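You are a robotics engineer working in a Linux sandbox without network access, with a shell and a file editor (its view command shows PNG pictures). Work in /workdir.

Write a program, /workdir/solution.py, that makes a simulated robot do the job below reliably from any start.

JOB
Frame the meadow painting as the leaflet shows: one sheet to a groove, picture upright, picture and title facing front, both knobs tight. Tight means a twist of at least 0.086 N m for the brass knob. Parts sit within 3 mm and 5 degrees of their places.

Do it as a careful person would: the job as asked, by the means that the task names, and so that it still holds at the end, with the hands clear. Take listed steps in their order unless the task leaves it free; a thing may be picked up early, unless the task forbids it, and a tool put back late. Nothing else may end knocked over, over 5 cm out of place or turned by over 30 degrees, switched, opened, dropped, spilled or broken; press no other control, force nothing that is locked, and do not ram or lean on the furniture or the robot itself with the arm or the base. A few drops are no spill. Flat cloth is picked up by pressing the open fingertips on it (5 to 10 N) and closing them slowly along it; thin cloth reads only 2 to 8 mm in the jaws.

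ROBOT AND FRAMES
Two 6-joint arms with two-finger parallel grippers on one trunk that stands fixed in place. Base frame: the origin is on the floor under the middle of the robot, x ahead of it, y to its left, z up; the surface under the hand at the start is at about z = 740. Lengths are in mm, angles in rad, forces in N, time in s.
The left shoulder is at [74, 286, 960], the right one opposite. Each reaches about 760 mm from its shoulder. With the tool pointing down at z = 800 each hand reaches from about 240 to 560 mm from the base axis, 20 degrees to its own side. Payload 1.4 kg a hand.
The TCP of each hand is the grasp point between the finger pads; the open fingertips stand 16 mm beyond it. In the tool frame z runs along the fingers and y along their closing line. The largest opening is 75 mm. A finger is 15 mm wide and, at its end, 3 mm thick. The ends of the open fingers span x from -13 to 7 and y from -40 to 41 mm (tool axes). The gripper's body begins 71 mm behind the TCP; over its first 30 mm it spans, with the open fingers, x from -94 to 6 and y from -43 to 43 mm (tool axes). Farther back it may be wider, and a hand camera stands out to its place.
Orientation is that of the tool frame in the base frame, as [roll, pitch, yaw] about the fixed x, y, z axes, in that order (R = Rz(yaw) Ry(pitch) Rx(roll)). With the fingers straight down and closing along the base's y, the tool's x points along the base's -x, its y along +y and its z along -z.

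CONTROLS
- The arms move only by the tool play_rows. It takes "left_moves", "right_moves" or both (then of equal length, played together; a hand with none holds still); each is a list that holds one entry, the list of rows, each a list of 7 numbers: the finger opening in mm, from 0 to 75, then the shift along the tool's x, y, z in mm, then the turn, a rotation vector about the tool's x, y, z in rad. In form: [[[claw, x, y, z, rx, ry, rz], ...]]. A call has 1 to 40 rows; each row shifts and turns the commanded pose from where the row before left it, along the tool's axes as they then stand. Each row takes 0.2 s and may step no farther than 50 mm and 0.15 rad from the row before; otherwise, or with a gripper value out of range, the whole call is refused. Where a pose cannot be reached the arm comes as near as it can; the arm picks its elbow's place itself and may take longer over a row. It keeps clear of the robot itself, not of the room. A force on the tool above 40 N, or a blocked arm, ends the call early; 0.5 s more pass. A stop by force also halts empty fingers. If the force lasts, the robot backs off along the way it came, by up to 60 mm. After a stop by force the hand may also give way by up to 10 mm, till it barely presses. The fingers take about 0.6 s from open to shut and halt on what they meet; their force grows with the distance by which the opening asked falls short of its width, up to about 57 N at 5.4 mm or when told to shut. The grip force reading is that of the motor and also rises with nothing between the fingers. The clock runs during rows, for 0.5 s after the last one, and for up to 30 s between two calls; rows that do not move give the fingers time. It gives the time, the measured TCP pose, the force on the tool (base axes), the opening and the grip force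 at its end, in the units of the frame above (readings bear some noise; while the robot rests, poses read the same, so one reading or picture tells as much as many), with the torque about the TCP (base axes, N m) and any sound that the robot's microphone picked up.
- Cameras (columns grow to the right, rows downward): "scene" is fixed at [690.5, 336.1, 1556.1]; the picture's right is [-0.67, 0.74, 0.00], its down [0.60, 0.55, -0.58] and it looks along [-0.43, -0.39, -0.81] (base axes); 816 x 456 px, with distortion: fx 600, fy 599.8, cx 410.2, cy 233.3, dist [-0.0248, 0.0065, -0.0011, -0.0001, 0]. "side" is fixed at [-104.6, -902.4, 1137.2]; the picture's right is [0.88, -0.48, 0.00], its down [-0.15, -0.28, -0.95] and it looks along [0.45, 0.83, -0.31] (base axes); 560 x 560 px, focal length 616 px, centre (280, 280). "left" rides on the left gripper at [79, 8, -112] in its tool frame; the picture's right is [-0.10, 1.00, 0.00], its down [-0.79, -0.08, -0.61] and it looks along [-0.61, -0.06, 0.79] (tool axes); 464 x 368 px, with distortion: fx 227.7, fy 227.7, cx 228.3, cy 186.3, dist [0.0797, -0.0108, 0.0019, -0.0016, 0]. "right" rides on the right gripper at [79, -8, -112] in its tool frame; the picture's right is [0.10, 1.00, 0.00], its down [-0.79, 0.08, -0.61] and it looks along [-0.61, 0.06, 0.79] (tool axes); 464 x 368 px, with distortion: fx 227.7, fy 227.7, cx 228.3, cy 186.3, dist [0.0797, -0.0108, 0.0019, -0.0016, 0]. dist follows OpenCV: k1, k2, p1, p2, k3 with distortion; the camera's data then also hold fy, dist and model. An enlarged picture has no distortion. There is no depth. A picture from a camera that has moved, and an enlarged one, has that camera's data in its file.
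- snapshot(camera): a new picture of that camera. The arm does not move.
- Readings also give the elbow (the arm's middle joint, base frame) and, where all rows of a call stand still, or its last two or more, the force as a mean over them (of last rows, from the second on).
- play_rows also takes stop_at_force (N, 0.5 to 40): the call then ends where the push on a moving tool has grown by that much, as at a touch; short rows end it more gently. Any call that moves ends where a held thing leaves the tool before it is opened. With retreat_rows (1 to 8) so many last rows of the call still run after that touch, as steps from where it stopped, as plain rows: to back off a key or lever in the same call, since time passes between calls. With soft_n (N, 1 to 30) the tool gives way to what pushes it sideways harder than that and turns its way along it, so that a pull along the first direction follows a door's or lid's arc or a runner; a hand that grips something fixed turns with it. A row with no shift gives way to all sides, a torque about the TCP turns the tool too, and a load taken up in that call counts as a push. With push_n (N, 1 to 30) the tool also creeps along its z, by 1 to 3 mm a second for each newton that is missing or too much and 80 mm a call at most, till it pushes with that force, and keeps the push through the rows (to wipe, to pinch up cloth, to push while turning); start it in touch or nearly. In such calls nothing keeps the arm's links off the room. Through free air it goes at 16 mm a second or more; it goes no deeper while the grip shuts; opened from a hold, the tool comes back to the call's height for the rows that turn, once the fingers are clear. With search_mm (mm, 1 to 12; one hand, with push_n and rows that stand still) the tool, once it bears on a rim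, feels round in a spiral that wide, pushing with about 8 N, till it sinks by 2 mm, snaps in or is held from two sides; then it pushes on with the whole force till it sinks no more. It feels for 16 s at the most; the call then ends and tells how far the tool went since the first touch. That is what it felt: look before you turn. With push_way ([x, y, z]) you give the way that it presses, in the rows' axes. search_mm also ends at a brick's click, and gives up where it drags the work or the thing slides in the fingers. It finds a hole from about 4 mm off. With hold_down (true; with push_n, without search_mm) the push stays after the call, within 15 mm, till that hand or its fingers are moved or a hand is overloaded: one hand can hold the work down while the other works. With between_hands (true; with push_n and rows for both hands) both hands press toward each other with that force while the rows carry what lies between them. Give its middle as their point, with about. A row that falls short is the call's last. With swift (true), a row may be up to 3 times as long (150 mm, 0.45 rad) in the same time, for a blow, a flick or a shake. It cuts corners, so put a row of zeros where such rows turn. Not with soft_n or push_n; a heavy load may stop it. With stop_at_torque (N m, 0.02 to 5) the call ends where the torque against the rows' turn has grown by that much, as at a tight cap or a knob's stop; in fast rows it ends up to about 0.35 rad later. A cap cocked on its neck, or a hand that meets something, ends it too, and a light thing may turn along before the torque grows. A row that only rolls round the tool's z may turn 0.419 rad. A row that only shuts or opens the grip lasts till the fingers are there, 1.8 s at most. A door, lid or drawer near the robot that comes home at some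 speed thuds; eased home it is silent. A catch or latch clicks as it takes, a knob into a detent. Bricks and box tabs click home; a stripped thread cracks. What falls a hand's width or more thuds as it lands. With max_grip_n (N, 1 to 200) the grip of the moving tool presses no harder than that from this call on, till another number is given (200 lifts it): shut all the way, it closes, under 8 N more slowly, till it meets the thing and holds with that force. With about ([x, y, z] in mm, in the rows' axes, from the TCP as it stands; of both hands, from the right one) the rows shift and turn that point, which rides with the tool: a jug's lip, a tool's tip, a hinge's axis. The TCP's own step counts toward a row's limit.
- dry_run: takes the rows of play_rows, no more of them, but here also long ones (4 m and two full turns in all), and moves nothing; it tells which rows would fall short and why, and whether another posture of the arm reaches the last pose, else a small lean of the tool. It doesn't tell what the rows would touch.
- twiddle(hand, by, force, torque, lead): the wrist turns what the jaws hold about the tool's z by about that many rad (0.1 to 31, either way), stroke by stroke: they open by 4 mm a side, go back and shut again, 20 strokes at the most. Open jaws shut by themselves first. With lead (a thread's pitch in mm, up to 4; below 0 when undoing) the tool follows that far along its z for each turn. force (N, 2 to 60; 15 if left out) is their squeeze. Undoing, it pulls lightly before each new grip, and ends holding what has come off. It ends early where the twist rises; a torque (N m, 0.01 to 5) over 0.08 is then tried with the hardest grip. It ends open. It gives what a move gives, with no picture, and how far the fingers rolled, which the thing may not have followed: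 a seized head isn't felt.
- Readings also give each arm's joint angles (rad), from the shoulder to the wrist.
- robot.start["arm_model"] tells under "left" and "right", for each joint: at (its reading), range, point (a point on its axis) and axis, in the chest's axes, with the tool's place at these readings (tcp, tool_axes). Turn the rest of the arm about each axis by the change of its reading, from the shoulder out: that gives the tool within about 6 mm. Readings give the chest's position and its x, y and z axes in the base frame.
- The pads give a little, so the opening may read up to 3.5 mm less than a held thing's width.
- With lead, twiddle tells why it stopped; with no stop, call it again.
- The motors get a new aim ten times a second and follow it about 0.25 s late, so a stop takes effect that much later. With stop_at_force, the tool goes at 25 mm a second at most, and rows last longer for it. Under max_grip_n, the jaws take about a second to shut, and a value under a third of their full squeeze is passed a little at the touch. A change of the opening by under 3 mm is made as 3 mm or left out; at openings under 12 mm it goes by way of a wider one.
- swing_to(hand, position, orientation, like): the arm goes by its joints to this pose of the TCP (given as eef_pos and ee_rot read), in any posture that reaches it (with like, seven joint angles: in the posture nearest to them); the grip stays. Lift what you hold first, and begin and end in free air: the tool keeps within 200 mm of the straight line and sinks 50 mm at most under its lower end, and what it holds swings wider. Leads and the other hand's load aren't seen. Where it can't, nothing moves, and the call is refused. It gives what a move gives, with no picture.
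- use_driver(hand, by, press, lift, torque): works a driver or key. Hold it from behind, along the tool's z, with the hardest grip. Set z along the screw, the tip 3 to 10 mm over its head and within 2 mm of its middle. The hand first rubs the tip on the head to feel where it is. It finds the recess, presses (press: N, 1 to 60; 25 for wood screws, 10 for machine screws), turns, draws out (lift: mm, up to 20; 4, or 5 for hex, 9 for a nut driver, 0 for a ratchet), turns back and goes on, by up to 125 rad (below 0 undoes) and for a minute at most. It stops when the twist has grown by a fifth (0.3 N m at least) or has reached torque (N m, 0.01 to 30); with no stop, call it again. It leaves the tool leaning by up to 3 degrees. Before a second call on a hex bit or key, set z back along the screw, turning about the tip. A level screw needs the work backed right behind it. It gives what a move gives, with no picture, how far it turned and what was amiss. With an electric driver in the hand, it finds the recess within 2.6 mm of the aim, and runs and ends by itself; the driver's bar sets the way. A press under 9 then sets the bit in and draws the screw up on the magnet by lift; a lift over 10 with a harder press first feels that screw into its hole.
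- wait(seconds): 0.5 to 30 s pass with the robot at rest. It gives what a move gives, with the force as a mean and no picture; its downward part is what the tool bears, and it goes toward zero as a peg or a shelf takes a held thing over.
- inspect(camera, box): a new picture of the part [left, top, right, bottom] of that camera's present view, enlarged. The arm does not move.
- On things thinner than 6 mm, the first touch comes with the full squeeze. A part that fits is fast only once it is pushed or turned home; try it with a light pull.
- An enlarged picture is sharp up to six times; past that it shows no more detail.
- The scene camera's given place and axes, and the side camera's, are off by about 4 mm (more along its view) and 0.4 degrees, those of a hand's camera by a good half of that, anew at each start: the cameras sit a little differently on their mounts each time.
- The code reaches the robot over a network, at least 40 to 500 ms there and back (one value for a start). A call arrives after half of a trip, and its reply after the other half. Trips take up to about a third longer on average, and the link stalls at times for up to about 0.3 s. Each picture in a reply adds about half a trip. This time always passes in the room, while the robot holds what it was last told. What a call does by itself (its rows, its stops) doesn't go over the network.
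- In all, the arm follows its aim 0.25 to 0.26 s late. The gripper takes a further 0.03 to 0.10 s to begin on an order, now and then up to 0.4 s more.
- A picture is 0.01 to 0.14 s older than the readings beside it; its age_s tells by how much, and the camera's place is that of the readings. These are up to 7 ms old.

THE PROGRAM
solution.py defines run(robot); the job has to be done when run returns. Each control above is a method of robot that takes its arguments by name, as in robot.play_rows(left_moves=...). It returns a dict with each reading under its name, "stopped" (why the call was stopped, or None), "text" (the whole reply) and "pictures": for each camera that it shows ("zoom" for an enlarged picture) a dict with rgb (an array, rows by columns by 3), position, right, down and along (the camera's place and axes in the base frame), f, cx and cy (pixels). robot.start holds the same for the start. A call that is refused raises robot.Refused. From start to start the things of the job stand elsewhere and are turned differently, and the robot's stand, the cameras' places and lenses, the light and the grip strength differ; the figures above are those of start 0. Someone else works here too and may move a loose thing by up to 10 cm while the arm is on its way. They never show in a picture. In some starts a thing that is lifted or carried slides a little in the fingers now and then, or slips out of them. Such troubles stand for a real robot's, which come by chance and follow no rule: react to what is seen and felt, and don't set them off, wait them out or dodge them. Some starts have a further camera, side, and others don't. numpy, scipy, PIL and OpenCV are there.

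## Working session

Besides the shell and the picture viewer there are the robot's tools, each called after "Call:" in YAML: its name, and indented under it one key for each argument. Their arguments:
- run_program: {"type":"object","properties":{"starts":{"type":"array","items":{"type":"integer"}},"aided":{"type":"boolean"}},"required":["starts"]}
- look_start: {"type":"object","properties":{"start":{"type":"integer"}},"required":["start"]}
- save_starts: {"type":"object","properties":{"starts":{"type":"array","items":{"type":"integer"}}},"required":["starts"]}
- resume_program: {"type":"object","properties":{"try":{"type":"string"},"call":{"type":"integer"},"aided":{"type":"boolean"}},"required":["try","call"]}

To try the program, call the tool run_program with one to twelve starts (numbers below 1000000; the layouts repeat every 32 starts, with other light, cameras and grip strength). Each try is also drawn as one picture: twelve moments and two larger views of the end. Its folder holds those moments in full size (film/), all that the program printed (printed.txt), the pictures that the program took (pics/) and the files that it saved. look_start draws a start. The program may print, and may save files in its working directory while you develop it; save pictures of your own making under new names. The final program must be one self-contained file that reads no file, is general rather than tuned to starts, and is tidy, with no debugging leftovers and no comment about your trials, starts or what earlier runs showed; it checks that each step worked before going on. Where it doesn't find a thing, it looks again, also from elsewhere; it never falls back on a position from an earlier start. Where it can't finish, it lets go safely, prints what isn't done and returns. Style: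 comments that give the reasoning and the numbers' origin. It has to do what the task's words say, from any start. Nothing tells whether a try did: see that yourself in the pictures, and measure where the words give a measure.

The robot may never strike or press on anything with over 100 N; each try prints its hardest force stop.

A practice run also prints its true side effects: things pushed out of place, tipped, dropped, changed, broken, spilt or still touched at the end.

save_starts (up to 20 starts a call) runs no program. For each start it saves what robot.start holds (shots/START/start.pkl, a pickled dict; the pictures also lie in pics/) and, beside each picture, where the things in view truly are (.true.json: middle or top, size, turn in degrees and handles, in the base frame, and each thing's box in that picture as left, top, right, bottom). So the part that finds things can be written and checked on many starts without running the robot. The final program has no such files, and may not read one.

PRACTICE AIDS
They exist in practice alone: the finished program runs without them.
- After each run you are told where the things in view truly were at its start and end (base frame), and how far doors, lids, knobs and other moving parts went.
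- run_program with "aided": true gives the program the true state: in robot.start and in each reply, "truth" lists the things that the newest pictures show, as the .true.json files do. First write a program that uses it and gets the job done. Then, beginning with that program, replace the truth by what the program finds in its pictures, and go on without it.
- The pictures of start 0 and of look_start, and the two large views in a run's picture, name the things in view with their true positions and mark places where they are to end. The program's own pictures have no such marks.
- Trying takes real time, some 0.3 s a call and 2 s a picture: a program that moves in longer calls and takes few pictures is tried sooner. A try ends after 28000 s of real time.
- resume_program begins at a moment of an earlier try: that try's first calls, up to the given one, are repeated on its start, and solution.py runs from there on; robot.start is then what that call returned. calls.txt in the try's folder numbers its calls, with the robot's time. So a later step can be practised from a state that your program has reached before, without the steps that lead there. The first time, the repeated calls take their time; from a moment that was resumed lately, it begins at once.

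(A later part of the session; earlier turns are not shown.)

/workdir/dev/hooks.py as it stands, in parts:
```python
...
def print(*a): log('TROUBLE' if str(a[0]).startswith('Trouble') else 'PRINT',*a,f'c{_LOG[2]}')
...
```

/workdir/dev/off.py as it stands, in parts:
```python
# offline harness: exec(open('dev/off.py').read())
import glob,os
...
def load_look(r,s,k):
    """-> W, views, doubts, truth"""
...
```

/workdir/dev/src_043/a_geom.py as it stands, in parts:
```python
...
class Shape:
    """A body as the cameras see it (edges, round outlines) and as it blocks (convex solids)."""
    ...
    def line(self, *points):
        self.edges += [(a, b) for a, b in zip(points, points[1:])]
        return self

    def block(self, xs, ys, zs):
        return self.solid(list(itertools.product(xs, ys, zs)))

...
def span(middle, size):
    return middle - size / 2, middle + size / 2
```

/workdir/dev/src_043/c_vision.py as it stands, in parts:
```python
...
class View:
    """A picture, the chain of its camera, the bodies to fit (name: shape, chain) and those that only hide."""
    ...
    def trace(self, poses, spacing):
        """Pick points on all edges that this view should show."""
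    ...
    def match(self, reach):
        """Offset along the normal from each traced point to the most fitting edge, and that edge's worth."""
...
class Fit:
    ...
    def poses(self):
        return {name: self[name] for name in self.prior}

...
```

```bash
cd /workdir && ls runs | tail -8; cat dev/ml.py; cat dev/dv.py | head -80; grep -n "top rail" runs/043_start10/trace.txt | head -40
```

```text
042_start2
042_start7
043_start10
043_start15
043_start16
043_start18
043_start2
043_start7
import sys,glob
from PIL import Image
# ml.py out_width RUN:START:Lnum ...
w=int(sys.argv[1]);ims=[]
for a in sys.argv[2:]:
    r,s,n=a.split(':');d=sorted(glob.glob(f'/workdir/runs/*{r}_start{s}'))[-1]
    im=Image.open(f'{d}/L{int(n):03d}.jpg' if n.isdigit() else sorted(glob.glob(f"{d}/{n}*"))[0]).convert('RGB');k=w/1392 if n.isdigit() else w/im.width
    ims.append(im.resize((int(im.width*k),int(im.height*k)),Image.LANCZOS))
rows=[[]]
for i in ims:
    if rows[-1] and sum(x.width for x in rows[-1])+i.width>max(w,1400): rows.append([])
    rows[-1].append(i)
W=Image.new('RGB',(max(sum(x.width for x in r) for r in rows),sum(max(x.height for x in r) for r in rows)));y=0
for r in rows:
    x=0
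    for i in r: W.paste(i,(x,y));x+=i.width
    y+=max(i.height for i in r)
W.save('/workdir/m0.png')
# dev helpers (exec after the src files)
import pickle,time,json,sys,os
from PIL import Image,ImageDraw
np.set_printoptions(precision=2, suppress=True, linewidth=200)
def overlay(view,poses,scale=1,text='',col=None):
    view.trace(poses,5);px=view.project(poses)
    im=cv2.resize(view.picture.rgb,None,fx=scale,fy=scale,interpolation=cv2.INTER_CUBIC)
    off,w=view.match(1.2)
    for p,o,k in zip(px,off,w):
        c=(0,200,0) if abs(o)<1 and k>0.3 else (255,0,0)
        cv2.circle(im,(int(round((p[0]+.5)*scale*4-2)),int(round((p[1]+.5)*scale*4-2))),3,col or c,-1,cv2.LINE_AA,2)
    cv2.putText(im,text,(3,14),0,0.45,(0,0,255),1,cv2.LINE_AA)
    return im
def mont(ims,out='m0.png',cols=3,w=None):
    ims=[Image.fromarray(i) if not isinstance(i,Image.Image) else i for i in ims]
    if w: ims=[i.resize((w,int(i.height*w/i.width)),Image.LANCZOS) for i in ims]
    cw=max(i.width for i in ims);ch=max(i.height for i in ims);rows=(len(ims)+cols-1)//cols
    W=Image.new('RGB',(cw*cols,ch*rows))
    for k,i in enumerate(ims): W.paste(i,((k%cols)*cw,(k//cols)*ch))
    W.save(out)
def rpose(r,h): return frame(Rotation.from_euler('xyz',r[h+'_ee_rot']).as_matrix(), r[h+'_eef_pos'])
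def six(T): s=untwist(T); return np.r_[s[:3],s[3:]/DEG]
def tpose(t,dz=0): return level(t['centre'][0],t['centre'][1],t['centre'][2]+dz,t['yaw']+90)
def sh(n): return {'first upright':'u1','second upright':'u2','first knob':'k1','second knob':'k2','left':'L','right':'R'}.get(n,n.split()[0] if not n.startswith('picture') else 'p'+n[-1])
def vec(v,d=1): return str(np.round(v,d).tolist()).replace(', ',' ').replace('-0.0','0').replace('0.0 ','0 ').replace('0.0]','0]')
def show(fit,every=False):
    return ' '.join([f"{sh(n)}:{fit.count[n]}/{fit.support(n):.2f}" for n in fit.count if fit.count[n] or n==fit.bodies[0]]+[f"{sh(n)}{vec(six(inv(fit.prior[n])@fit[n]))}" for n in fit.free if every or n in(fit.bodies[0],'foot')])
def fit_image(fit,tag='',scale=1.5):
    ims=[overlay(v,fit.poses(),scale*368/v.picture.rgb.shape[0],tag) for v in fit.views];h=max(i.shape[0] for i in ims)
    return np.hstack([np.pad(i,((0,h-i.shape[0]),(0,0),(0,0))) for i in ims])
def get_state(W):
    d={k:v for k,v in W.__dict__.items() if k not in('robot','reply')};d['arms']={h:a.__dict__ for h,a in W.arms.items()}
    d['lenses']={h:a.__dict__ for h,a in W.lenses.items()}
    d['grasp']={k:(g.tools,g.widths,g.costs,g.fits) for k,g in W.grasp.items()};return d
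def blank(cls,d):
    o=cls.__new__(cls);o.__dict__.update(d);return o
def set_state(d,robot,cls=None):
    d=dict(d);d['arms']={h:blank(Arm,{'ahead':[],**a}) for h,a in d['arms'].items()}
    d['grasp']={k:Grasps(*v) for k,v in d['grasp'].items()}
    if 'lenses' in d: d['lenses']={h:blank(Lens,a) for h,a in d['lenses'].items()}
    d['poses'].setdefault('slab',np.eye(4));d['holder'].setdefault('slab',None)
    return blank(cls or Fitter,{'failures':0,'tight':set(),'refuted':{n:[] for n in SHAPES},**d,'robot':robot,'reply':robot and robot.start})
def true_world(tr):
    t={}
    for x in tr: t.setdefault(x['name'],[]).append(x)
    P=dict(foot=tpose(t['frame foot'][0],11),board=tpose(t['frame parts board'][0],11),rack=tpose(t['sheet rack'][0],-6))
    for n,(b,T) in STORED.items(): P[n]=P[b]@T
    return P
def all_truth(n):
    t={}
    for f in glob.glob(f'shots/{n}/pics/*.true.json'):
        for x in json.load(open(f))['things']: t[(x['name'],tuple(x['centre']))]=x
    return list(t.values())
def truth_bench(B,tr):
    t={x['name']:x for x in tr};P=true_world(tr);flat=spread((3,3,0),(0,0,1))
    for n in('foot','board','rack'): B.put(n,P[n])
    for n,(b,T) in STORED.items(): B.put(n,T,b)
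    if 'frame leaflet' in t: L=tpose(t['frame leaflet']);L[2,3]=740;B.put('leaflet',L@shift(-96.5))
    else: B.put('leaflet',level(P['foot'][0,3]+110,P['foot'][1,3],740))
    for n in('bottom rail','title block'):
        if n in t: B.put(n,tpose(t[n])@turn(Y,t[n]['tilt'])@shift(z=-5 if n[0]=='b' else -4))
    return B
import glob
324:STATE top rail call 446 cpu132
325:take right top rail tool[0 6 21 110 110 -30] c446
327:TROUBLE Trouble: the top rail is not where it should be. c449
332:locate top rail c451
342:  confirm top rail False [358.0 -354.0 761.0 0 0 8.0] -> [ 358. -354.  771.] h8 lean0 truth ([424.0, -332.0, 771.0], 12.0, 0) None c455
357:  confirm top rail True [418.0 -339.0 761.0 0 0 11.0] -> [ 417. -337.  770.] h11 lean180 truth ([424.0, -332.0, 771.0], 12.0, 0) None c463
359:STATE top rail call 463 cpu140
360:take right top rail tool[0 -47 0 0 0 -90] c463
365:hand_over right top rail tool[0 7 20 104 104 -38]  c472
370:fit_part left top rail c484
374:insert left top rail  c491
382:wiggle left top rail  2 c503
385:let_go left top rail foot 14 c505
388:take left top rail tool[0 6 21 110 110 -30] c510
394:fit_part left top rail c519
398:insert left top rail  c527
407:wiggle left top rail  2 c543
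410:let_go left top rail foot 14 c545
```

```bash
cd /workdir && sed -n 324,420p runs/043_start10/trace.txt | cut -c1-170; python dev/ml.py 1392 043:10:62 043:10:73
```

```text
STATE top rail call 446 cpu132
take right top rail tool[0 6 21 110 110 -30] c446
  L060 ri top:8/0.06 board:104/0.95 top[-1.0 0.4 0 0 0 -0.3]
TROUBLE Trouble: the top rail is not where it should be. c449
withdraw left c449
retreat left c449
withdraw right c450
retreat right c450
locate top rail c451
    rival 84/0.18 s9.5 [366.0 -355.0 768.0 1.0 4.0 12.0]
    rival 112/0.40 s23.7 [383.0 -337.0 781.0 179.0 17.0 2.0]
    rival 165/0.61 s35.4 [375.0 -335.0 772.0 -10 104.0 9.0]
    rival 129/0.46 s26.5 [373.0 -336.0 774.0 -10 103.0 6.0]
    rival 138/0.43 s24.8 [370 -331.0 777.0 -134.0 -13.0 -103.0]
    rival 149/0.40 s23.8 [336.0 -369.0 763.0 -13.0 175.0 3.0]
    rival 58/0.25 s14.4 [338.0 -373.0 763.0 -7.0 167.0 1.0]
    rival 61/0.20 s11.4 [339.0 -374.0 765.0 -178.0 -8.0 -17.0]
    rival 53/0.23 s12.1 [344.0 -372.0 743.0 15.0 1.0 -174.0]
  confirm top rail False [358.0 -354.0 761.0 0 0 8.0] -> [ 358. -354.  771.] h8 lean0 truth ([424.0, -332.0, 771.0], 12.0, 0) None c455
  L061 ri+ri top:165/0.61 top[5.3 -1.2 -1.4 -1.2 13.9 0.8]
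park left c455
park right c456
  slab [-2.9 0.9 0 0 0 -0.5] foot-truth [-3.3 -6.0 0]
  suspects [358.0 -354.0] 0.77@418,-338 0.77@418,-339 0.77@418,-339
    rival 294/0.97 s58.0 [417.0 -337.0 760 0 0 11.0]
    rival 262/0.98 s58.6 [417.0 -337.0 780 -179.0 -18.0 0]
    rival 293/0.96 s57.8 [417.0 -337.0 760 0 0 -169.0]
    rival 262/0.98 s58.6 [417.0 -337.0 780 -18.0 179.0 0]
    rival 292/0.96 s57.6 [417.0 -337.0 760 0 0 11.0]
    rival 166/0.60 s35.2 [421.0 -339.0 777.0 -25.0 177.0 8.0]
    rival 165/0.58 s34.3 [421.0 -341.0 778.0 -24.0 178.0 7.0]
    rival 166/0.61 s36.0 [420 -339.0 777.0 -174.0 -23.0 -1.0]
    rival 179/0.60 s35.0 [420 -336.0 757.0 4.0 -1.0 15.0]
  confirm top rail True [418.0 -339.0 761.0 0 0 11.0] -> [ 417. -337.  770.] h11 lean180 truth ([424.0, -332.0, 771.0], 12.0, 0) None c463
  L062 ri+ri top:262/0.98 top[0.5 0.1 0.9 0 0.1 0]
STATE top rail call 463 cpu140
take right top rail tool[0 -47 0 0 0 -90] c463
  L063 ri top:97/0.99 top[-0.6 1.1 0.1 -0.1 0 0.3]
  settle 1.50 [-0.3 0.4 -2.0] trim [0 0 0] c467
  settle 1.00 [0.2 0.1 0.2] trim [-1.4 0.6 -2.4] c470
  width 31.40 of 32.00 50.20 [0.1 0 -0.5 0 0.3 0]
hand_over right top rail tool[0 7 20 104 104 -38]  c472
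  L064 le+ri top:103/0.82 top[-0.1 -0.5 -1.3 -0.3 0 0]
  settle 1.50 [-0.5 -0.3 -0.4] trim [0.8 -0.9 0.5] c479
  settle 1.00 [-0.1 -0.3 -0.4] trim [0.3 -1.5 0.3] c481
  width 31.40 of 32.00 50.50 [0.1 0 0.2 0 -0.3 0]
fit_part left top rail c484
  L065 le+sc+ri top:477/0.89 foot:62/1.00 u1:197/0.94 u2:238/0.94 bottom:31/0.97 top[0.4 -0.3 -1.4 1.0 -0.1 0] foot[-0.9 0 0 0 0 0.2]
  L066 le+sc+ri+ri top:619/0.88 foot:77/0.95 u1:265/0.93 u2:290/0.91 bottom:64/0.98 top[0.4 -0.3 -1.3 1.0 -0.1 0] foot[-0.6 0.2 0 0 0 0.2]
    at top [1.7 3.2 37.1 1.2 0.1 0.5] err[-0.4 -0.8 0.1] tilt1/179 c491
insert left top rail  c491
  settle 0.70 [0.5 0.1 0.7] trim [0 -2.0 1.6] c496
  L067 le+ri+sc+ri top:632/0.89 foot:73/0.92 u1:203/0.94 u2:291/0.90 bottom:35/0.97 top[0 -0.1 -0.1 -0.1 0 0] foot[0.5 0.5 0 0 0 0.1]
    at top [-0.7 -0.2 30.4 0.3 0.2 0] err[0.3 -0.3 0.4] tilt0/180 c501
  above 21.45
  above 21.45
  above 21.45
  above 5.15
wiggle left top rail  2 c503
  above 4.52
  above 4.52
let_go left top rail foot 14 c505
  L068 sc+ri+le top:513/0.91 foot:85/0.94 u1:90/0.93 u2:246/0.93 bottom:21/0.95 top[0.1 -2.4 4.7 0 0 0.2] foot[0.7 0.5 0 0 0 0]
    sits top [0.6 -0.8 4.7 0 0 0.3] err[-0.9 -0.9 -0.3] tilt0/180 c510
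take left top rail tool[0 6 21 110 110 -30] c510
park right c510
  L069 le top:139/0.98 foot:42/0.93 u1:1/0.50 u2:43/1.00 top[0.2 0.2 0 0 0 0.1] foot[-1.6 -2.2 0 0 0 -0.2]
  settle 1.50 [-1.2 -0.2 -1.0] trim [0.3 -0.4 -1.9] c516
  settle 1.00 [-0.3 0.2 -0.9] trim [0.3 -0.4 -1.9] c517
  width 31.40 of 32.00 49.90 [-0.2 0 0.3 0 0.2 0]
fit_part left top rail c519
  L070 le+ri+sc+ri top:525/0.81 foot:61/0.98 u1:268/0.91 u2:174/0.93 bottom:5/0.83 top[0.3 -0.2 0.1 0 0.3 0] foot[0 0.8 0 0 0 0.1]
  L071 le+ri+sc+ri+ri top:665/0.81 foot:73/0.97 u1:378/0.93 u2:273/0.92 bottom:26/0.81 top[0.3 -0.2 0.1 0 0.2 0] foot[0.2 1.0 0 0 0 0.2]
    at top [-0.7 -1.0 37.3 0.2 0.5 0] err[0.3 -1.0 0.3] tilt1/179 c527
insert left top rail  c527
  settle 0.70 [0.4 0 1.4] trim [0.9 -1.1 3.8] c533
  L072 le+ri+sc+ri top:654/0.90 foot:128/0.98 u1:249/0.90 u2:325/0.95 bottom:65/0.87 top[0 0 -0.1 0 0 0] foot[0.5 0.6 0 0 0 0.1]
    at top [-1.1 -0.4 29.8 0.6 0.7 0] err[0 -0.4 0.8] tilt1/179 c538
  settle 0.70 [0 -0.1 -0.4] trim [1.6 -0.6 4.3] c541
  above 23.50
  above 23.50
  above 23.50
  above 4.96
wiggle left top rail  2 c543
  above 4.55
  above 4.55
let_go left top rail foot 14 c545
  L073 sc+ri+le top:514/0.91 foot:116/0.96 u1:156/0.95 u2:191/0.93 bottom:25/0.69 top[-0.2 -1.2 4.8 -0.1 0.2 -0.2] foot[0.4 0.5 0 0 0 -0.1]
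    sits top [0.1 -0.6 4.8 -0.1 0.2 -0.1] err[-0.2 -0.7 -0.2] tilt0/180 c550
STATE first knob call 550 cpu157
take right first knob tool[0 -1 19 -116 -116 -21] c550
  L074 ri k1:72/0.94 board:162/0.83 k2:34/0.89 k1[0 0.1 0 0 0 0]
  settle 1.50 [-0.7 1.1 -1.3] trim [0 0 0] c555
  settle 1.00 [0.8 -0.1 0.3] trim [-0.5 1.8 -0.4] c558
  width 16.60 of 18.00 49.50 [-0.4 0 -0.4 0 0.2 0]
fit_part right first knob c560
park left c560
```

View /workdir/m0.png

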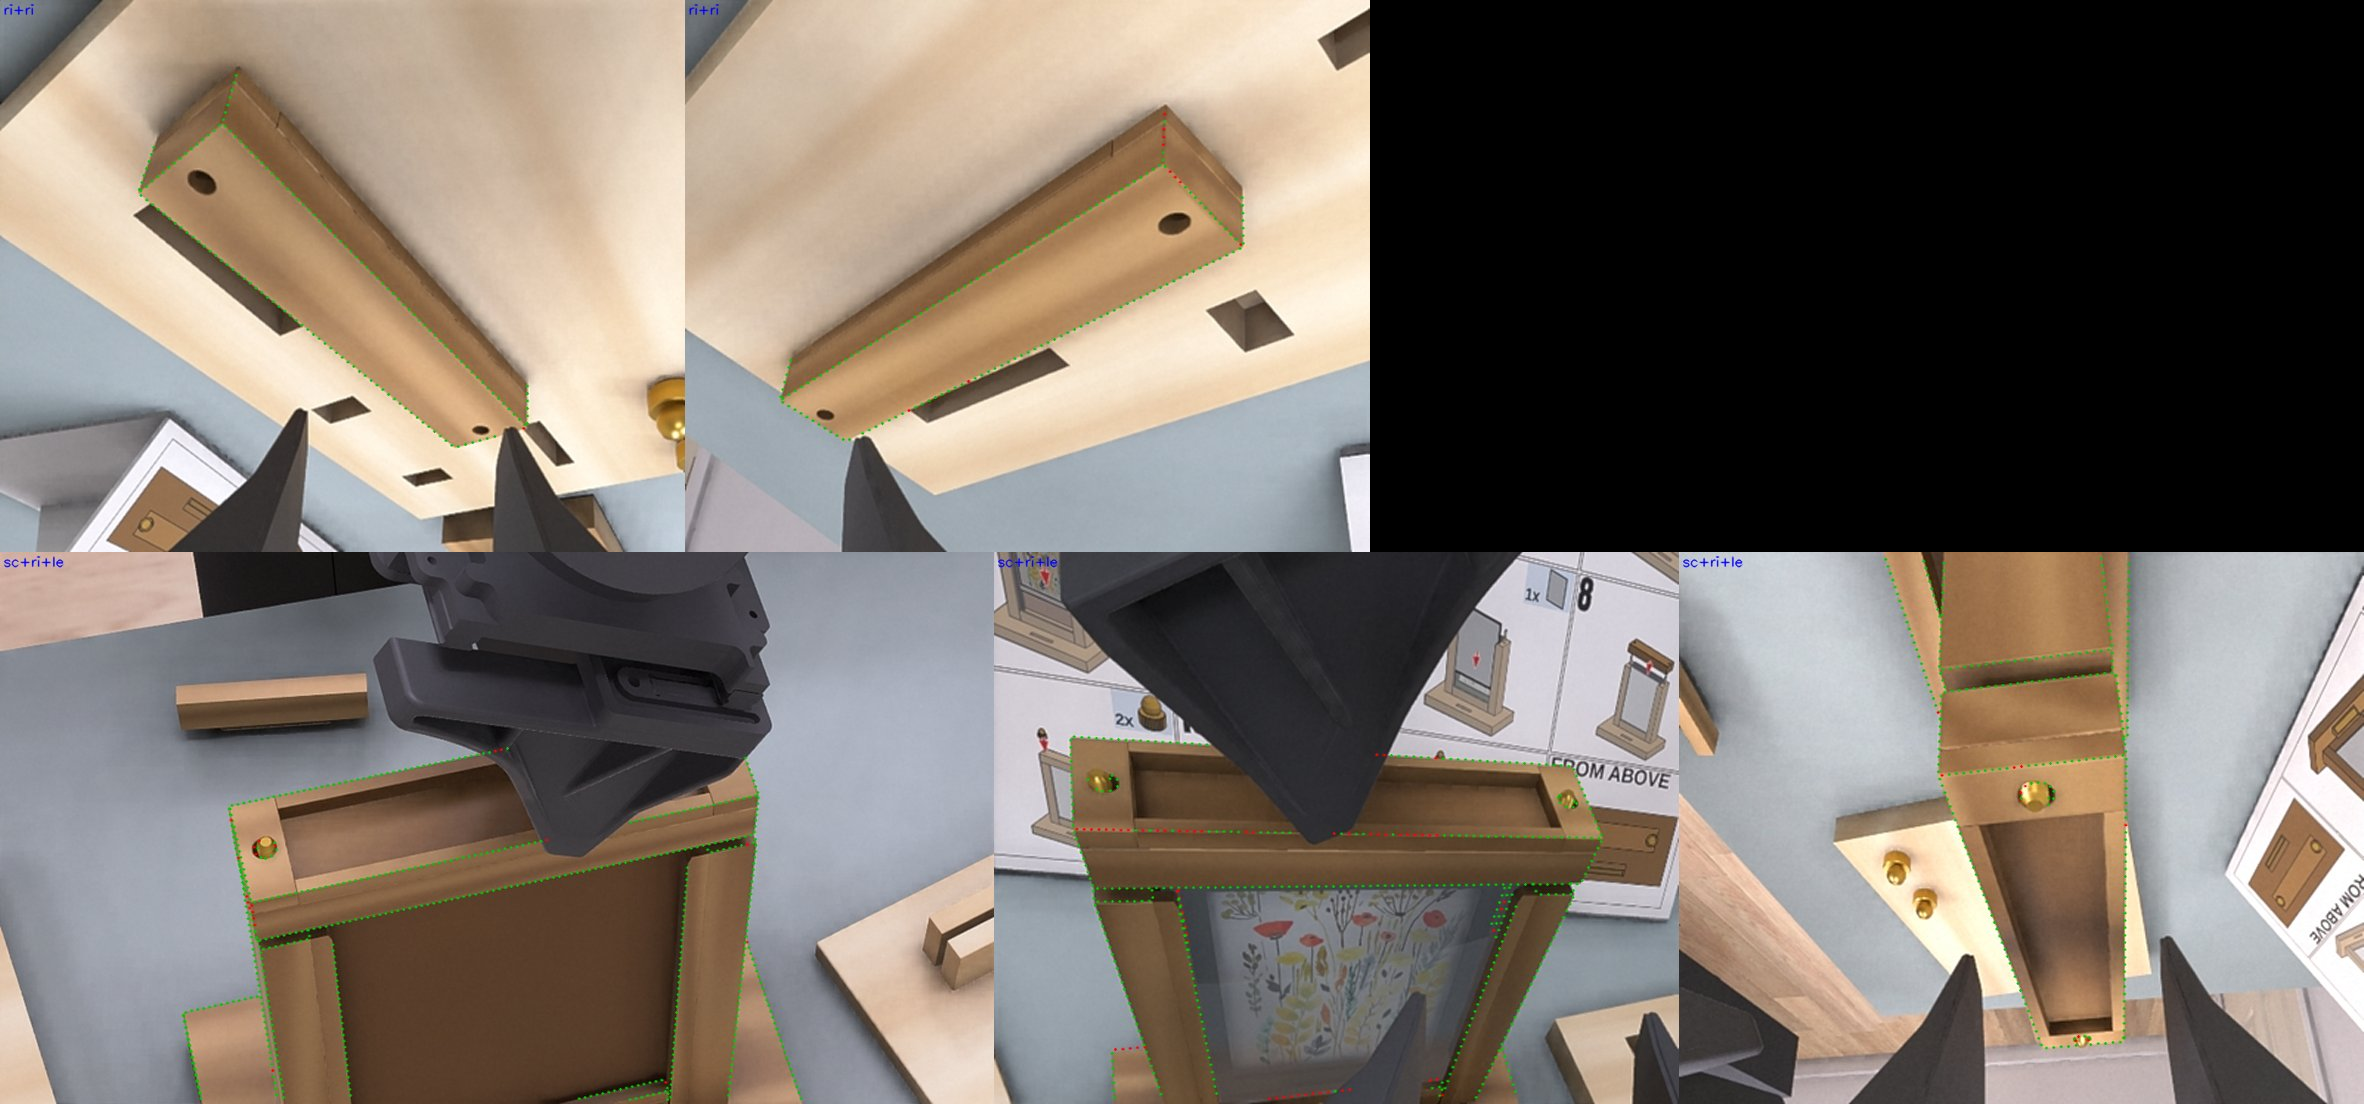

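```bash
cd /workdir && . dev/env; cat > dev/t_chan.py <<'E'
exec(open('dev/off.py').read())
for r,s,k in(('043',10,73),('043',10,68),('043',7,72)):
    W,views,doubts,now=load_look(r,s,k)
    fit=W.match(views,doubts);P=fit.poses()
    out=[]
    for ax,vals in((0,np.arange(10,13.5,.25)),(1,np.arange(54,59,.25))):
      for sg in(-1,1):
        sc=[]
        for v in vals:
            S=Shape().block(span(0,32),span(0,142),(0,20))
            S.line(*([(sg*v,-50,20),(sg*v,50,20)] if ax==0 else [(-9,sg*v,20),(9,sg*v,20)]))
            offs=[]
            for vw in views:
                V=View(vw.picture,vw.camera,{'top rail':(S,vw.bodies['top rail'][1])},vw.screens);V.trace(P,3)
                if len(V.seen):
                    o,w=V.match(1.2);offs+=list(w*np.exp(-o**2/.5))
            sc.append(np.sum(offs))
        out.append((vals[np.argmax(sc)],round(max(sc))))
    print(r,s,k,out)
E
python dev/t_chan.py
```

```text
043 10 73 [(np.float64(12.0), 127), (np.float64(11.75), 121), (np.float64(58.25), 29), (np.float64(58.0), 27)]
043 10 68 [(np.float64(12.0), 124), (np.float64(12.0), 123), (np.float64(58.25), 33), (np.float64(58.0), 27)]
043 7 72 [(np.float64(12.0), 107), (np.float64(11.75), 122), (np.float64(58.0), 25), (np.float64(58.25), 34)]
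```

```bash
cd /workdir && grep -n "slipped" runs/043_start15/trace.txt runs/043_start7/trace.txt; awk '/slipped/{f=1} f' runs/043_start15/trace.txt | grep -v "rival\|park\|retreat\|withdraw" | cut -c1-190 | head -70
```

```text
runs/043_start15/trace.txt:145:TROUBLE Trouble: the first upright slipped out of the right hand. c131
runs/043_start7/trace.txt:366:TROUBLE Trouble: the top rail slipped out of the right hand. c458
runs/043_start7/trace.txt:392:TROUBLE Trouble: the top rail slipped out of the left hand. c475
TROUBLE Trouble: the first upright slipped out of the right hand. c131
locate first upright c134
  confirm first upright False [591.0 -269.0 756.0 0 -90 0] -> [ 507. -266.  756.] h135 lean90 truth ([401.0, -254.0, 762.0], -12.0, 87) None c138
  L022 ri+ri u1:252/0.51 u1[2.6 -3.3 2.0 -5.7 2.0 1.4]
  slab [5.9 -1.8 0 0 0 -0.4] foot-truth [3.8 -5.4 0]
  suspects [591.0 -269.0] 0.31@512,-319 0.28@517,-304 0.35@511,-315
  confirm first upright False [511.0 -315.0 777.0 80 62.0 -80] -> [ 493. -397.  777.] h121 lean90 truth ([490.0, -404.0, 845.0], -12.0, 0) None c145
  L023 ri+ri u1:92/0.36 u1[3.9 -3.5 1.3 -1.1 -0.4 -8.4]
  slab [5.9 -1.7 0 0 0 -0.4] foot-truth [3.8 -5.4 0]
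  suspects [290 -575.0] 0.27@399,-678 0.28@454,-515 0.26@450,-535
  suspects [520 -575.0] 0.47@440,-554 0.34@444,-554 0.45@443,-544
  suspects [290 -345.0] 0.24@502,-230 0.20@495,-251 0.20@489,-271
  suspects [520 -345.0] 0.32@442,-556 0.46@441,-549 0.42@443,-541
  suspects [290 -115.0] 0.19@501,-230 0.21@333,-217 0.16@323,-228
  suspects [520 -115.0] 0.18@336,-223 0.17@501,-230 0.17@322,-229
  suspects [290 115.0] 0.43@112,-45 0.37@99,-23 0.42@104,-52
  suspects [520 115.0] 0.21@553,271 0.28@458,167 0.27@445,164
  suspects [290 345.0] 0.31@207,231 0.31@206,277 0.30@208,318
  suspects [520 345.0] 0.20@526,312 0.16@533,302 0.17@526,311
  suspects [290 575.0] 0.19@208,364 0.16@179,522 0.16@177,361
  confirm first upright False [440 -554.0 777.0 -82.0 -60 -82.0] -> [ 469. -474.  777.] h27 lean90 truth ([490.0, -404.0, 845.0], -12.0, 0) None c162
  L024 ri+ri u1:115/0.61 u1[6.1 1.9 -0.4 -0.2 0.1 5.6]
  confirm first upright False [112.0 -45.0 756.0 -27.0 87.0 27.0] -> [180.   5. 756.] h-101 lean90 truth ([401.0, -254.0, 762.0], -12.0, 87) None c166
  L025 ri+ri u1:129/0.50 u1[-0.3 -1.3 0.4 -0.5 -0.9 0]
  confirm first upright False [295.0 200 756.0 18.0 -89.0 18.0] -> [216. 170. 756.] h158 lean90 truth ([401.0, -254.0, 762.0], -12.0, 87) None c170
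  L026 le+le u1:216/0.62 u1[0.4 -0.4 0.2 -0.2 -0.2 0.9]
  confirm first upright False [99.0 117.0 756.0 -18.0 89.0 18.0] -> [175. 152. 756.] h-112 lean90 truth ([401.0, -254.0, 762.0], -12.0, 87) None c174
  L027 le+le u1:234/0.52 u1[0.3 -0.4 0.2 0 0.5 -0.2]
  suspects [591.0 -269.0] 0.37@551,-271 0.35@557,-269 0.30@574,-274
  confirm first upright False [551.0 -271.0 756.0 -123.0 9.0 123.0] -> [ 467. -261.  756.] h37 lean90 truth ([401.0, -254.0, 762.0], -12.0, 87) None c180
  L028 ri+ri u1:229/0.74 u1[1.1 2.0 -1.5 3.1 -2.4 -12.6]
  confirm first upright False [582.0 -274.0 756.0 -123.0 8.0 123.0] -> [ 498. -265.  756.] h37 lean90 truth ([401.0, -254.0, 762.0], -12.0, 87) None c184
  L029 ri+ri u1:208/0.58 u1[2.7 -3.0 3.7 0.1 3.5 -4.4]
  suspects [290 -575.0] 0.14@348,-544
  suspects [520 -575.0] 0.28@615,-764 0.35@504,-636 0.27@620,-764
  suspects [290 -345.0] 0.34@480,-269 0.38@297,-255 0.35@335,-252
  suspects [520 -345.0] 0.19@397,-491 0.19@407,-485 0.19@400,-483
  suspects [290 -115.0] 0.20@328,-227 0.23@496,-250 0.23@496,-250
  suspects [520 -115.0] 0.26@448,-168 0.27@487,-112 0.13@334,-240
  suspects [290 115.0] 0.47@97,136 0.46@108,143 0.46@273,241
  suspects [520 115.0] 0.21@555,177 0.18@574,140 0.17@552,130
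  suspects [290 345.0] 0.45@126,225 0.47@362,373 0.43@109,245
  suspects [520 345.0] 0.17@357,394 0.14@352,398 0.16@446,530
  suspects [290 575.0] 0.21@186,359 0.19@218,520 0.18@177,526
  suspects [520 575.0] 0.23@704,668 0.21@470,624 0.22@705,683
  confirm first upright False [362.0 373.0 756.0 -86.0 57.0 86.0] -> [327. 450. 756.] h-22 lean90 truth ([401.0, -254.0, 762.0], -12.0, 87) None c212
  L030 le+le u1:0/0.00 u1[0.2 0 0.2 0.2 0.6 0.1]
  confirm first upright False [97.0 136.0 756.0 -24.0 88.0 24.0] -> [168. 182. 756.] h-104 lean90 truth ([401.0, -254.0, 762.0], -12.0, 87) None c216
  L031 le+le u1:118/0.61 u1[-2.3 0 -0.3 6.0 0.5 -4.3]
  confirm first upright False [126.0 225.0 756.0 -35.0 85.0 35.0] -> [183. 287. 756.] h-90 lean90 truth ([401.0, -254.0, 762.0], -12.0, 87) None c220
  L032 le+le u1:237/0.52 u1[-2.9 -4.0 1.3 0.2 1.0 2.9]
  confirm first upright False [286.0 250 756.0 24.0 -88.0 24.0] -> [212. 209. 756.] h166 lean90 truth ([401.0, -254.0, 762.0], -12.0, 87) None c224
  L033 le+le u1:249/0.60 u1[-0.8 -1.7 -1.2 0.1 0 6.3]
TROUBLE Trouble: the first upright is nowhere to be seen. c224
locate first upright c226
  confirm first upright False [286.0 250 756.0 24.0 -88.0 24.0] -> [212. 209. 756.] h166 lean90 truth ([401.0, -254.0, 762.0], -12.0, 87) None c230
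  L034 le+le u1:256/0.54 u1[-1.0 -0.2 -1.3 -0.4 1.2 -2.6]
  slab [5.9 -1.7 0 0 0 -0.4] foot-truth [3.8 -5.4 0]
  suspects [286.0 250] 0.30@206,276 0.31@207,233 0.30@206,215
  confirm first upright False [207.0 233.0 753.0 -90 0 0] -> [207. 317. 750.] h-0 lean90 truth ([401.0, -254.0, 762.0], -12.0, 87) None c238
  L035 le+le u1:241/0.65 u1[0.1 -0.3 0.3 -0.3 0.1 1.3]
  confirm first upright False [206.0 276.0 753.0 -90 1.0 -1.0] -> [208. 360. 750.] h-1 lean90 truth ([401.0, -254.0, 762.0], -12.0, 87) None c242
  L036 le+le u1:193/0.57 u1[-0.6 0.1 -0.6 0.2 0.1 0.3]
  slab [5.9 -1.8 0 0 0 -0.4] foot-truth [3.8 -5.4 0]
  suspects [290 -575.0] 0.25@394,-679 0.23@456,-516 0.18@392,-689
  suspects [520 -575.0] 0.46@440,-554 0.40@440,-564 0.44@443,-544
  suspects [290 -345.0] 0.23@502,-230 0.22@493,-251 0.17@310,-249
  suspects [520 -345.0] 0.45@439,-553 0.42@443,-546 0.29@444,-552
  suspects [290 -115.0] 0.18@323,-228 0.18@336,-221 0.19@492,-255
  suspects [520 -115.0] 0.18@322,-229 0.19@502,-231 0.18@336,-223
```

```bash
cd /workdir && awk '/slipped/{f=1} f' runs/043_start7/trace.txt | grep -v "park\|retreat\|withdraw\|settle" | cut -c1-170 | head -60
```

```text
TROUBLE Trouble: the top rail slipped out of the right hand. c458
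locate top rail c460
    rival 38/0.14 s4.5 [373.0 -339.0 759.0 2.0 -86.0 2.0]
    rival 297/0.96 s57.4 [334.0 -349.0 761.0 0 0 35.0]
    rival 263/0.96 s57.8 [334.0 -349.0 781.0 54.0 -172.0 0]
    rival 264/0.97 s58.0 [334.0 -349.0 781.0 -172.0 -54.0 0]
    rival 297/0.96 s57.4 [334.0 -349.0 761.0 0 0 -145.0]
    rival 240/0.82 s48.2 [338.0 -354.0 780 -54.0 172.0 0]
    rival 131/0.49 s28.7 [335.0 -350 759.0 -23.0 75.0 30]
    rival 118/0.38 s21.6 [353.0 -349.0 767.0 27.0 -87.0 27.0]
    rival 96/0.33 s19.5 [332.0 -353.0 771.0 -107.0 -20 -98.0]
  confirm top rail True [369.0 -335.0 756.0 0 -90 0] -> [ 334. -349.  771.] h35 lean180 truth ([342.0, -351.0, 771.0], 34.0, 0) None c464
  L064 ri+ri top:264/0.97 top[0 -0.4 0.3 0 0 0.1]
STATE top rail call 464 cpu157
take left top rail tool[0 -53 0 -35 -35 -85] c464
  L065 le top:73/1.00 top[-0.2 0.9 -0.1 -0.2 0.2 0]
  width 31.40 of 32.00 58.90 [0.3 0 0.4 0 0.3 0]
hand_over left top rail tool[0 -28 21 -110 110 30]  c474
  STOP stopped in row 6 (left hand): the held thing left the tool; the commanded pose is now the measured one
TROUBLE Trouble: the top rail slipped out of the left hand. c475
locate top rail c477
    rival 95/0.44 s25.2 [429.0 -331.0 750 1.0 -84.0 2.0]
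    rival 116/0.39 s23.2 [422.0 -307.0 781.0 -178.0 -2.0 2.0]
    rival 122/0.43 s25.3 [420 -305.0 779.0 1.0 -179.0 -6.0]
    rival 48/0.17 s7.6 [415.0 -306.0 759.0 1.0 -1.0 1.0]
    rival 123/0.38 s22.6 [420 -306.0 760 -2.0 5.0 -179.0]
    rival 105/0.43 s25.8 [420 -320 775.0 -165.0 5.0 1.0]
    rival 106/0.42 s25.0 [420 -322.0 776.0 -5.0 -178.0 -23.0]
    rival 52/0.17 s8.3 [414.0 -317.0 758.0 13.0 -4.0 -4.0]
    rival 59/0.19 s10.4 [415.0 -317.0 759.0 -5.0 -18.0 176.0]
  confirm top rail False [426.0 -331.0 756.0 0 -90 0] -> [ 416. -331.  756.] h135 lean90 truth ([327.0, -368.0, 771.0], 28.0, 180) None c481
  L066 ri+ri top:105/0.43 top[-0.6 0.3 1.1 0.8 -0.9 0]
  slab [-9.4 2.6 0 0 0 0.2] foot-truth [-8.0 3.4 0]
  suspects [426.0 -331.0] 0.56@319,-366 0.55@319,-366 0.54@319,-366
    rival 304/0.99 s59.3 [319.0 -365.0 761.0 0 0 -151.0]
    rival 303/0.99 s59.1 [319.0 -365.0 761.0 0 0 29.0]
    rival 272/0.99 s59.2 [319.0 -365.0 781.0 -45.0 174.0 0]
    rival 303/0.99 s59.1 [319.0 -365.0 761.0 0 0 -151.0]
    rival 271/0.99 s59.0 [319.0 -365.0 781.0 174.0 45.0 0]
    rival 150/0.61 s35.8 [323.0 -359.0 767.0 41.0 -161.0 6.0]
    rival 142/0.58 s34.5 [313.0 -374.0 760 -24.0 95.0 21.0]
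    rival 154/0.62 s36.3 [312.0 -371.0 759.0 -113.0 -29.0 -112.0]
    rival 150/0.61 s35.8 [323.0 -359.0 766.0 170 43.0 -21.0]
  confirm top rail True [319.0 -366.0 761.0 0 0 -151.0] -> [ 319. -365.  771.] h-151 lean0 truth ([327.0, -368.0, 771.0], 28.0, 180) None c489
  L067 ri+ri top:304/0.99 top[-0.7 -0.9 -0.3 0.1 0.1 -0.1]
STATE top rail call 489 cpu167
take right top rail tool[0 -5 21 -116 116 21] c489
  L068 ri top:128/0.99 top[0.1 0.9 0.5 0 0.1 -0.3]
  width 31.40 of 32.00 59.40 [-0.5 0 -0.6 0 0.1 0]
fit_part right top rail c498
  L069 ri+sc+le top:468/0.86 foot:116/0.99 u1:233/0.92 u2:148/0.95 bottom:52/0.75 top[-0.2 -0.6 -0.4 0 0.2 0.2] foot[-0.2 0.1 0 0 0 -0.1]
  L070 ri+sc+le+le top:595/0.83 foot:153/0.89 u1:298/0.89 u2:268/0.97 bottom:103/0.80 top[-0.3 -0.6 -0.5 0 0.2 0.2] foot[0.2 0.2 0 0 0 -0.1]
    at top [0.3 -4.1 36.1 -0.3 0.4 -0.3] err[-0.6 -0.3 0.1] tilt0/179 c505
insert right top rail  c505
  L071 ri+le+sc+le top:603/0.88 foot:154/0.82 u1:266/0.88 u2:279/0.94 bottom:83/0.86 top[-0.1 0 0 0.2 0.1 0] foot[0.3 -0.2 0 0 0 0]
    at top [-0.2 0.2 30.9 -0.2 1.1 -0.1] err[-1.0 -0.2 -0.1] tilt1/179 c516
  above 21.45
  above 21.45
  above 21.45
  above 5.03
```

```bash
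cd /workdir && python dev/ml.py 900 043:15:22 043:15:28; grep -n "True\|no way" runs/043_start15/trace.txt | cut -c1-200| tail -8; python - <<'E'
from PIL import Image
im=Image.open('/workdir/m0.png');print(im.size)
E
```

```text
55:  confirm foot True [447.0 -145.0 762.0 0 0 0] -> [ 449. -144.  751.] h-1 lean0 truth ([445.0, -140.0, 751.0], 0.0, 0) None c75
62:  confirm board True [427.0 -414.0 761.0 0 0 -13.0] -> [ 427. -414.  751.] h-13 lean0 truth ([426.0, -409.0, 750.0], -12.0, 0) None c79
69:  confirm rack True [447.0 123.0 749.0 0 0 12.0] -> [446. 123. 756.] h12 lean0 truth ([441.0, 127.0, 755.0], 12.0, 0) None c83
106:  confirm bottom rail True [329.0 -234.0 750 -54.0 -9.0 -152.0] -> [ 341. -233.  758.] h-152 lean13 truth ([337.0, -230.0, 759.0], 207.0, 13) None c105
133:  confirm title block True [286.0 -55.0 748.0 0 0 162.0] -> [286. -55. 752.] h162 lean0 truth ([282.0, -53.0, 752.0], 163.0, 0) None c122
608:  confirm first upright True [232.0 212.0 756.0 69.0 -69.0 69.0] -> [205. 149. 760.] h-7 lean89 truth ([401.0, -254.0, 762.0], -12.0, 87) None c380
611:TROUBLE Trouble: there is no way to take the first upright. c380
617:TROUBLE Trouble: there is no way to take the first upright. c382
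(885, 712)
```

View /workdir/m0.png

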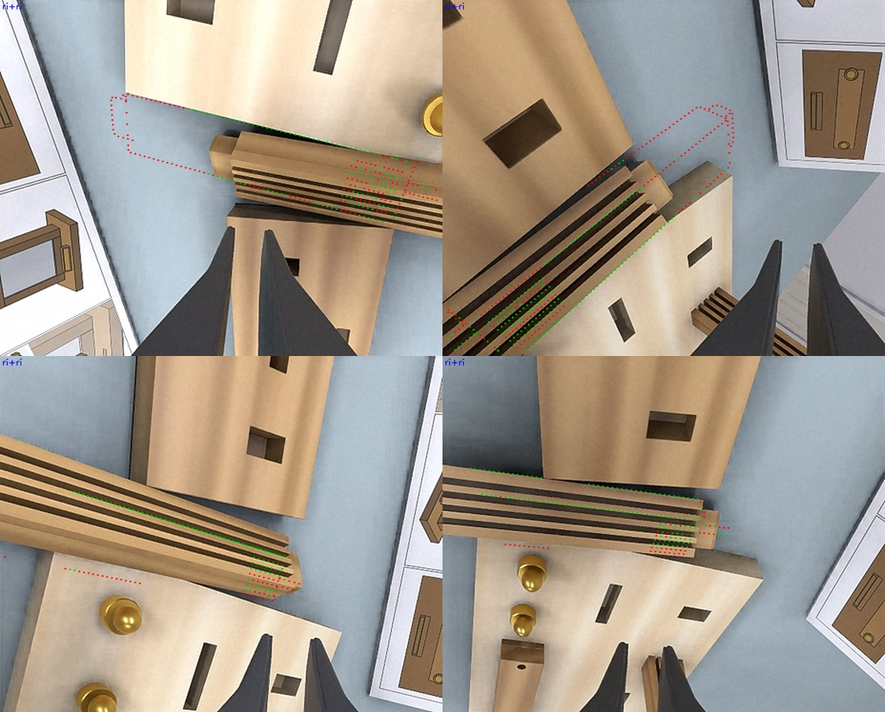

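```bash
cd /workdir && cat dev/slides.py; grep -l "slipped\|left the tool" runs/*/trace.txt; grep -h "slipped" runs/*/trace.txt; python dev/slides.py 030 | cut -c1-120 | head -60
```

```text
import re,glob,sys
for f in sorted(glob.glob('/workdir/runs/0[2-9]*_start*/trace.txt')):
    if int(f.split('/')[3][:3])<int(sys.argv[1]): continue
    ctx='';n=0;out=[]
    for l in open(f):
        if re.match(r'(take|hand_over|set_down|fit_part|let_go|screw|locate|press|insert|thread)',l): ctx=l.split()[0]+' '+l.split()[-1]
        m=re.match(r'  (L\d+) \S+ (\w+):(\d+)/([\d.]+).*? \2\[([^\]]*)\]',l)
        if m and ctx.split()[:1] in(['hand_over'],['fit_part'],['set_down'],['insert'],['thread']):
            v=[float(x) for x in m[5].split()];n+=1
            if m[2] not in('foot','rack','board') and (max(map(abs,v[:3]))>3 or max(map(abs,v[3:]))>2.5 or float(m[4])<0.55): out.append(f'   {ctx} {m[1]} {m[2]} {m[3]}/{m[4]} {v}')
    print(f.split('/')[3],n);print(*out[:7],sep='\n') if out else 0
runs/020_start1/trace.txt
runs/041_start11/trace.txt
runs/043_start15/trace.txt
runs/043_start7/trace.txt
TROUBLE Trouble: the first upright slipped out of the right hand. c131
TROUBLE Trouble: the top rail slipped out of the right hand. c458
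TROUBLE Trouble: the top rail slipped out of the left hand. c475
030_start15 47
   insert c908 L054 title 616/0.82 [-1.9, -5.5, 0.4, 0.1, 0.9, 0.1]
031_start13 58
   hand_over c424 L046 meadow 165/0.69 [-0.6, 6.6, 1.8, 2.4, -0.6, -0.8]
   fit_part c444 L048 meadow 401/0.84 [0.6, -5.1, 0.5, -2.3, -0.2, 0.0]
031_start2 52
   set_down c218 L021 bottom 120/0.65 [2.2, 1.7, -3.7, -5.2, 0.3, 1.1]
   set_down c250 L025 bottom 55/0.48 [0.5, -2.7, -3.4, 2.5, -0.1, -0.2]
   set_down c282 L029 bottom 112/0.63 [-2.9, -3.5, -25.0, -3.8, 0.0, 1.0]
   fit_part c670 L080 k1 61/0.74 [0.6, -3.9, -0.3, -1.4, -0.3, 0.0]
   fit_part c822 L093 k2 55/0.69 [0.5, -3.1, -0.5, -3.1, -0.2, 0.0]
031_start3 0
031_start4 61
   insert c212 L020 u2 212/0.88 [4.2, -0.4, -1.1, -0.2, -2.7, -0.1]
   fit_part c423 L047 meadow 510/0.94 [0.4, 4.1, -0.5, 2.4, -0.1, 0.0]
   fit_part c462 L054 window 572/0.77 [0.6, 4.7, -1.2, 0.2, -0.2, 0.0]
   fit_part c793 L091 k2 46/0.79 [1.0, -1.3, -0.9, 3.7, 0.1, 0.1]
032_start0 50
   fit_part c758 L080 k2 42/0.60 [0.9, -2.0, -1.5, -2.7, -0.3, 0.0]
032_start1 80
   fit_part c688 L077 k2 54/0.78 [-0.5, 4.0, 0.1, -1.6, 0.1, 0.0]
   fit_part c688 L078 k2 70/0.71 [-0.5, 4.0, 0.1, -1.6, 0.1, 0.0]
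   insert c972 L116 title 519/0.45 [-9.3, -1.3, 0.5, 0.2, 14.6, 1.1]
   insert c972 L117 title 331/0.52 [-3.2, 0.0, -1.3, 0.0, -2.1, -0.3]
   insert c972 L118 title 298/0.36 [-4.5, -1.3, -4.3, 1.0, 3.1, -0.9]
   insert c972 L119 title 431/0.46 [-3.2, -0.1, -1.3, 0.0, -2.1, -0.3]
   insert c972 L120 title 400/0.60 [1.7, -2.3, 3.1, -0.1, -11.3, -1.1]
032_start14 61
   hand_over c253 L021 u2 172/0.81 [-4.8, -1.3, 1.6, -0.2, 1.4, 0.1]
   fit_part c404 L040 backing 403/0.82 [1.1, 3.4, 3.0, 1.0, -0.3, 0.0]
   fit_part c469 L048 meadow 510/0.85 [0.2, 3.2, 0.6, 0.6, 0.1, 0.1]
   thread c475 L053 meadow 573/0.81 [0.6, 0.0, -3.3, 0.1, -0.1, -0.3]
   fit_part c564 L060 window 914/0.75 [1.1, 4.2, 0.1, 1.1, -0.3, 0.0]
032_start3 24
   fit_part c494 L055 bottom 532/0.86 [-0.2, -3.2, 0.8, 0.4, 0.1, 0.1]
   fit_part c494 L056 bottom 628/0.83 [-0.2, -3.2, 0.8, 0.4, 0.1, 0.1]
032_start7 44
032_start8 34
   insert c182 L019 u2 239/0.91 [3.7, -0.1, 0.1, 0.0, -2.8, 0.0]
   insert c182 L020 u2 354/0.93 [3.7, -0.1, 0.0, 0.0, -2.9, 0.1]
033_start8 0
034_start8 0
035_start8 0
036_start7 0
037_start3 0
038_start7 7
039_start3 0
040_start0 51
   fit_part c219 L019 u2 293/0.76 [9.8, 64.7, 1.7, 25.6, -3.7, -0.6]
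   fit_part c219 L020 u2 76/0.15 [2.0, -0.9, -0.4, -0.1, -0.6, 0.0]
   fit_part c228 L021 u2 83/0.16 [1.3, 0.7, 2.4, 0.6, -0.3, 0.0]
   fit_part c228 L022 u2 331/0.49 [1.6, 61.2, -16.8, 20.9, 0.1, -0.6]
   fit_part c228 L023 u2 285/0.42 [2.2, 57.7, -2.9, 21.8, -0.4, -0.2]
   fit_part c239 L024 u2 88/0.19 [1.0, -4.3, 0.6, -1.4, -0.3, 0.0]
   fit_part c239 L025 u2 198/0.29 [1.3, 62.3, -16.8, 22.9, 0.2, 0.3]
040_start3 46
   set_down c230 L021 bottom 83/0.90 [0.6, 1.7, 2.5, -4.3, 0.6, -0.7]
040_start5 44
040_start6 46
   fit_part c653 L073 k2 49/0.72 [0.2, -1.2, -0.1, -3.2, -0.1, 0.0]
```

```bash
cd /workdir && grep -B6 -A6 "left the tool" runs/041_start11/trace.txt | cut -c1-170; echo; grep -B4 -A3 "left the tool" runs/020_start1/trace.txt | cut -c1-170; grep -n "left the tool\|slid" -l runs/04*/calls.txt; head -c 600 runs/043_start15/calls.txt; sed -n 128,134p runs/043_start15/calls.txt | cut -c1-300; ls runs/043_start15 | grep -v "^L"
```

```text
  settle 1.20 [-0.7 0 -0.8] trim [0 -1.1 -0.1] c920
    tq 33.40 0.18
    tq 32.30 0.10
    tq 31.30 0.14
    tq 31.60 0.26
    tq 32.60 0.18
  STOP stopped in row 2 (left hand): the held thing left the tool; the commanded pose is now the measured one
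TROUBLE Trouble: the left hand was stopped: stopped in row 2 (left hand): the held thing left the tool; the commanded pose is now the measured one. c927
withdraw left c927
retreat left c927
withdraw right c928
retreat right c928
STATE second knob call 929 cpu244
screw second knob c929

K 25 6 30 6.20 [0.01, 0.06, 0.07, 0.06] z 0.10 foot [466.  -34.6  -6.3] lag [ 1.2  1.   0.7  3.5 -0.1  0.9] c630
  L027 r foot:0/0.00 u1:15/1.00 u2:2/0.50 k1:48/0.79 top:103/0.97 u1[0 0 0 0.1 -0.1 -0.1] u2[0 0 0 0 0 0] k1[-0.1 -0.1 -0.5 0.1 0 0] R[0.4 0.2 0 0.1 0 0]
  settle 1.20 [-0.3 -0.9 -0.4] trim [ 4.5  0.9 -3.4] c638
K 26 6 30 3.80 [0.0, -0.01, 0.07, -0.01] z -0.41 foot [466.5 -34.   -6. ] lag [-0.9  3.1  1.2  1.6 -0.1  0.5] c638
  STOP stopped in row 4 (right hand): the held thing left the tool; the commanded pose is now the measured one
1 4.6 s play_rows
2 8.5 s play_rows
3 8.8 s snapshot
4 15.8 s play_rows
5 16.1 s snapshot
6 22.9 s play_rows
7 23.2 s snapshot
8 28.3 s play_rows
9 28.6 s snapshot
10 35.4 s play_rows
11 35.7 s snapshot
12 41.2 s play_rows
13 41.5 s snapshot
14 47.1 s play_rows
15 47.4 s snapshot
16 54.2 s play_rows
17 54.7 s snapshot
18 60.1 s play_rows
19 60.4 s snapshot
20 65.8 s play_rows
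21 66.1 s snapshot
22 71.6 s play_rows
23 72.0 s snapshot
24 76.5 s play_rows
25 76.8 s snapshot
26 86.1 s play_rows
27 86.4 s snapshot
28 95.2 s play_rows
29 98.3 s play_rows
30 98.5 s snapshot
31 106.4 s play_rows
32 10128 368.6 s play_rows
129 370.0 s play_rows
130 372.6 s play_rows
131 375.0 s play_rows
132 376.6 s play_rows
133 378.0 s play_rows
134 379.4 s play_rows
calls.txt
film
film.png
pics
printed.txt
solution.py
state_122.pkl
state_380.pkl
state_382.pkl
trace.txt
```

```bash
cd /workdir && grep -A1 "confirm first upright" runs/043_start15/trace.txt | grep -v "^--" | paste - - | awk '{print}' | sed -E 's/.*confirm first upright (True|False).*-> (\[[^]]*\]) (h[^ ]*).*None (c[0-9]+)\s+(L[0-9]+) [^ ]+ (u1:[0-9\/.]+).*/\1 \2 \3 \4 \5 \6/' | column -c 200; ls runs/043_start15/pics | grep -v json | grep scene | head -30 | tr '\n' ' '; df -h /workdir | tail -1; du -sh runs
```

```text
000_scene.png 004_scene.png 115_scene.png 138_scene.png 174_scene.png 181_scene.png 275_scene.png 286_scene.png 382_scene.png 394_scene.png /dev/vda        252G   12G   70G  15% /
6.8G	runsbash: column: command not found
```

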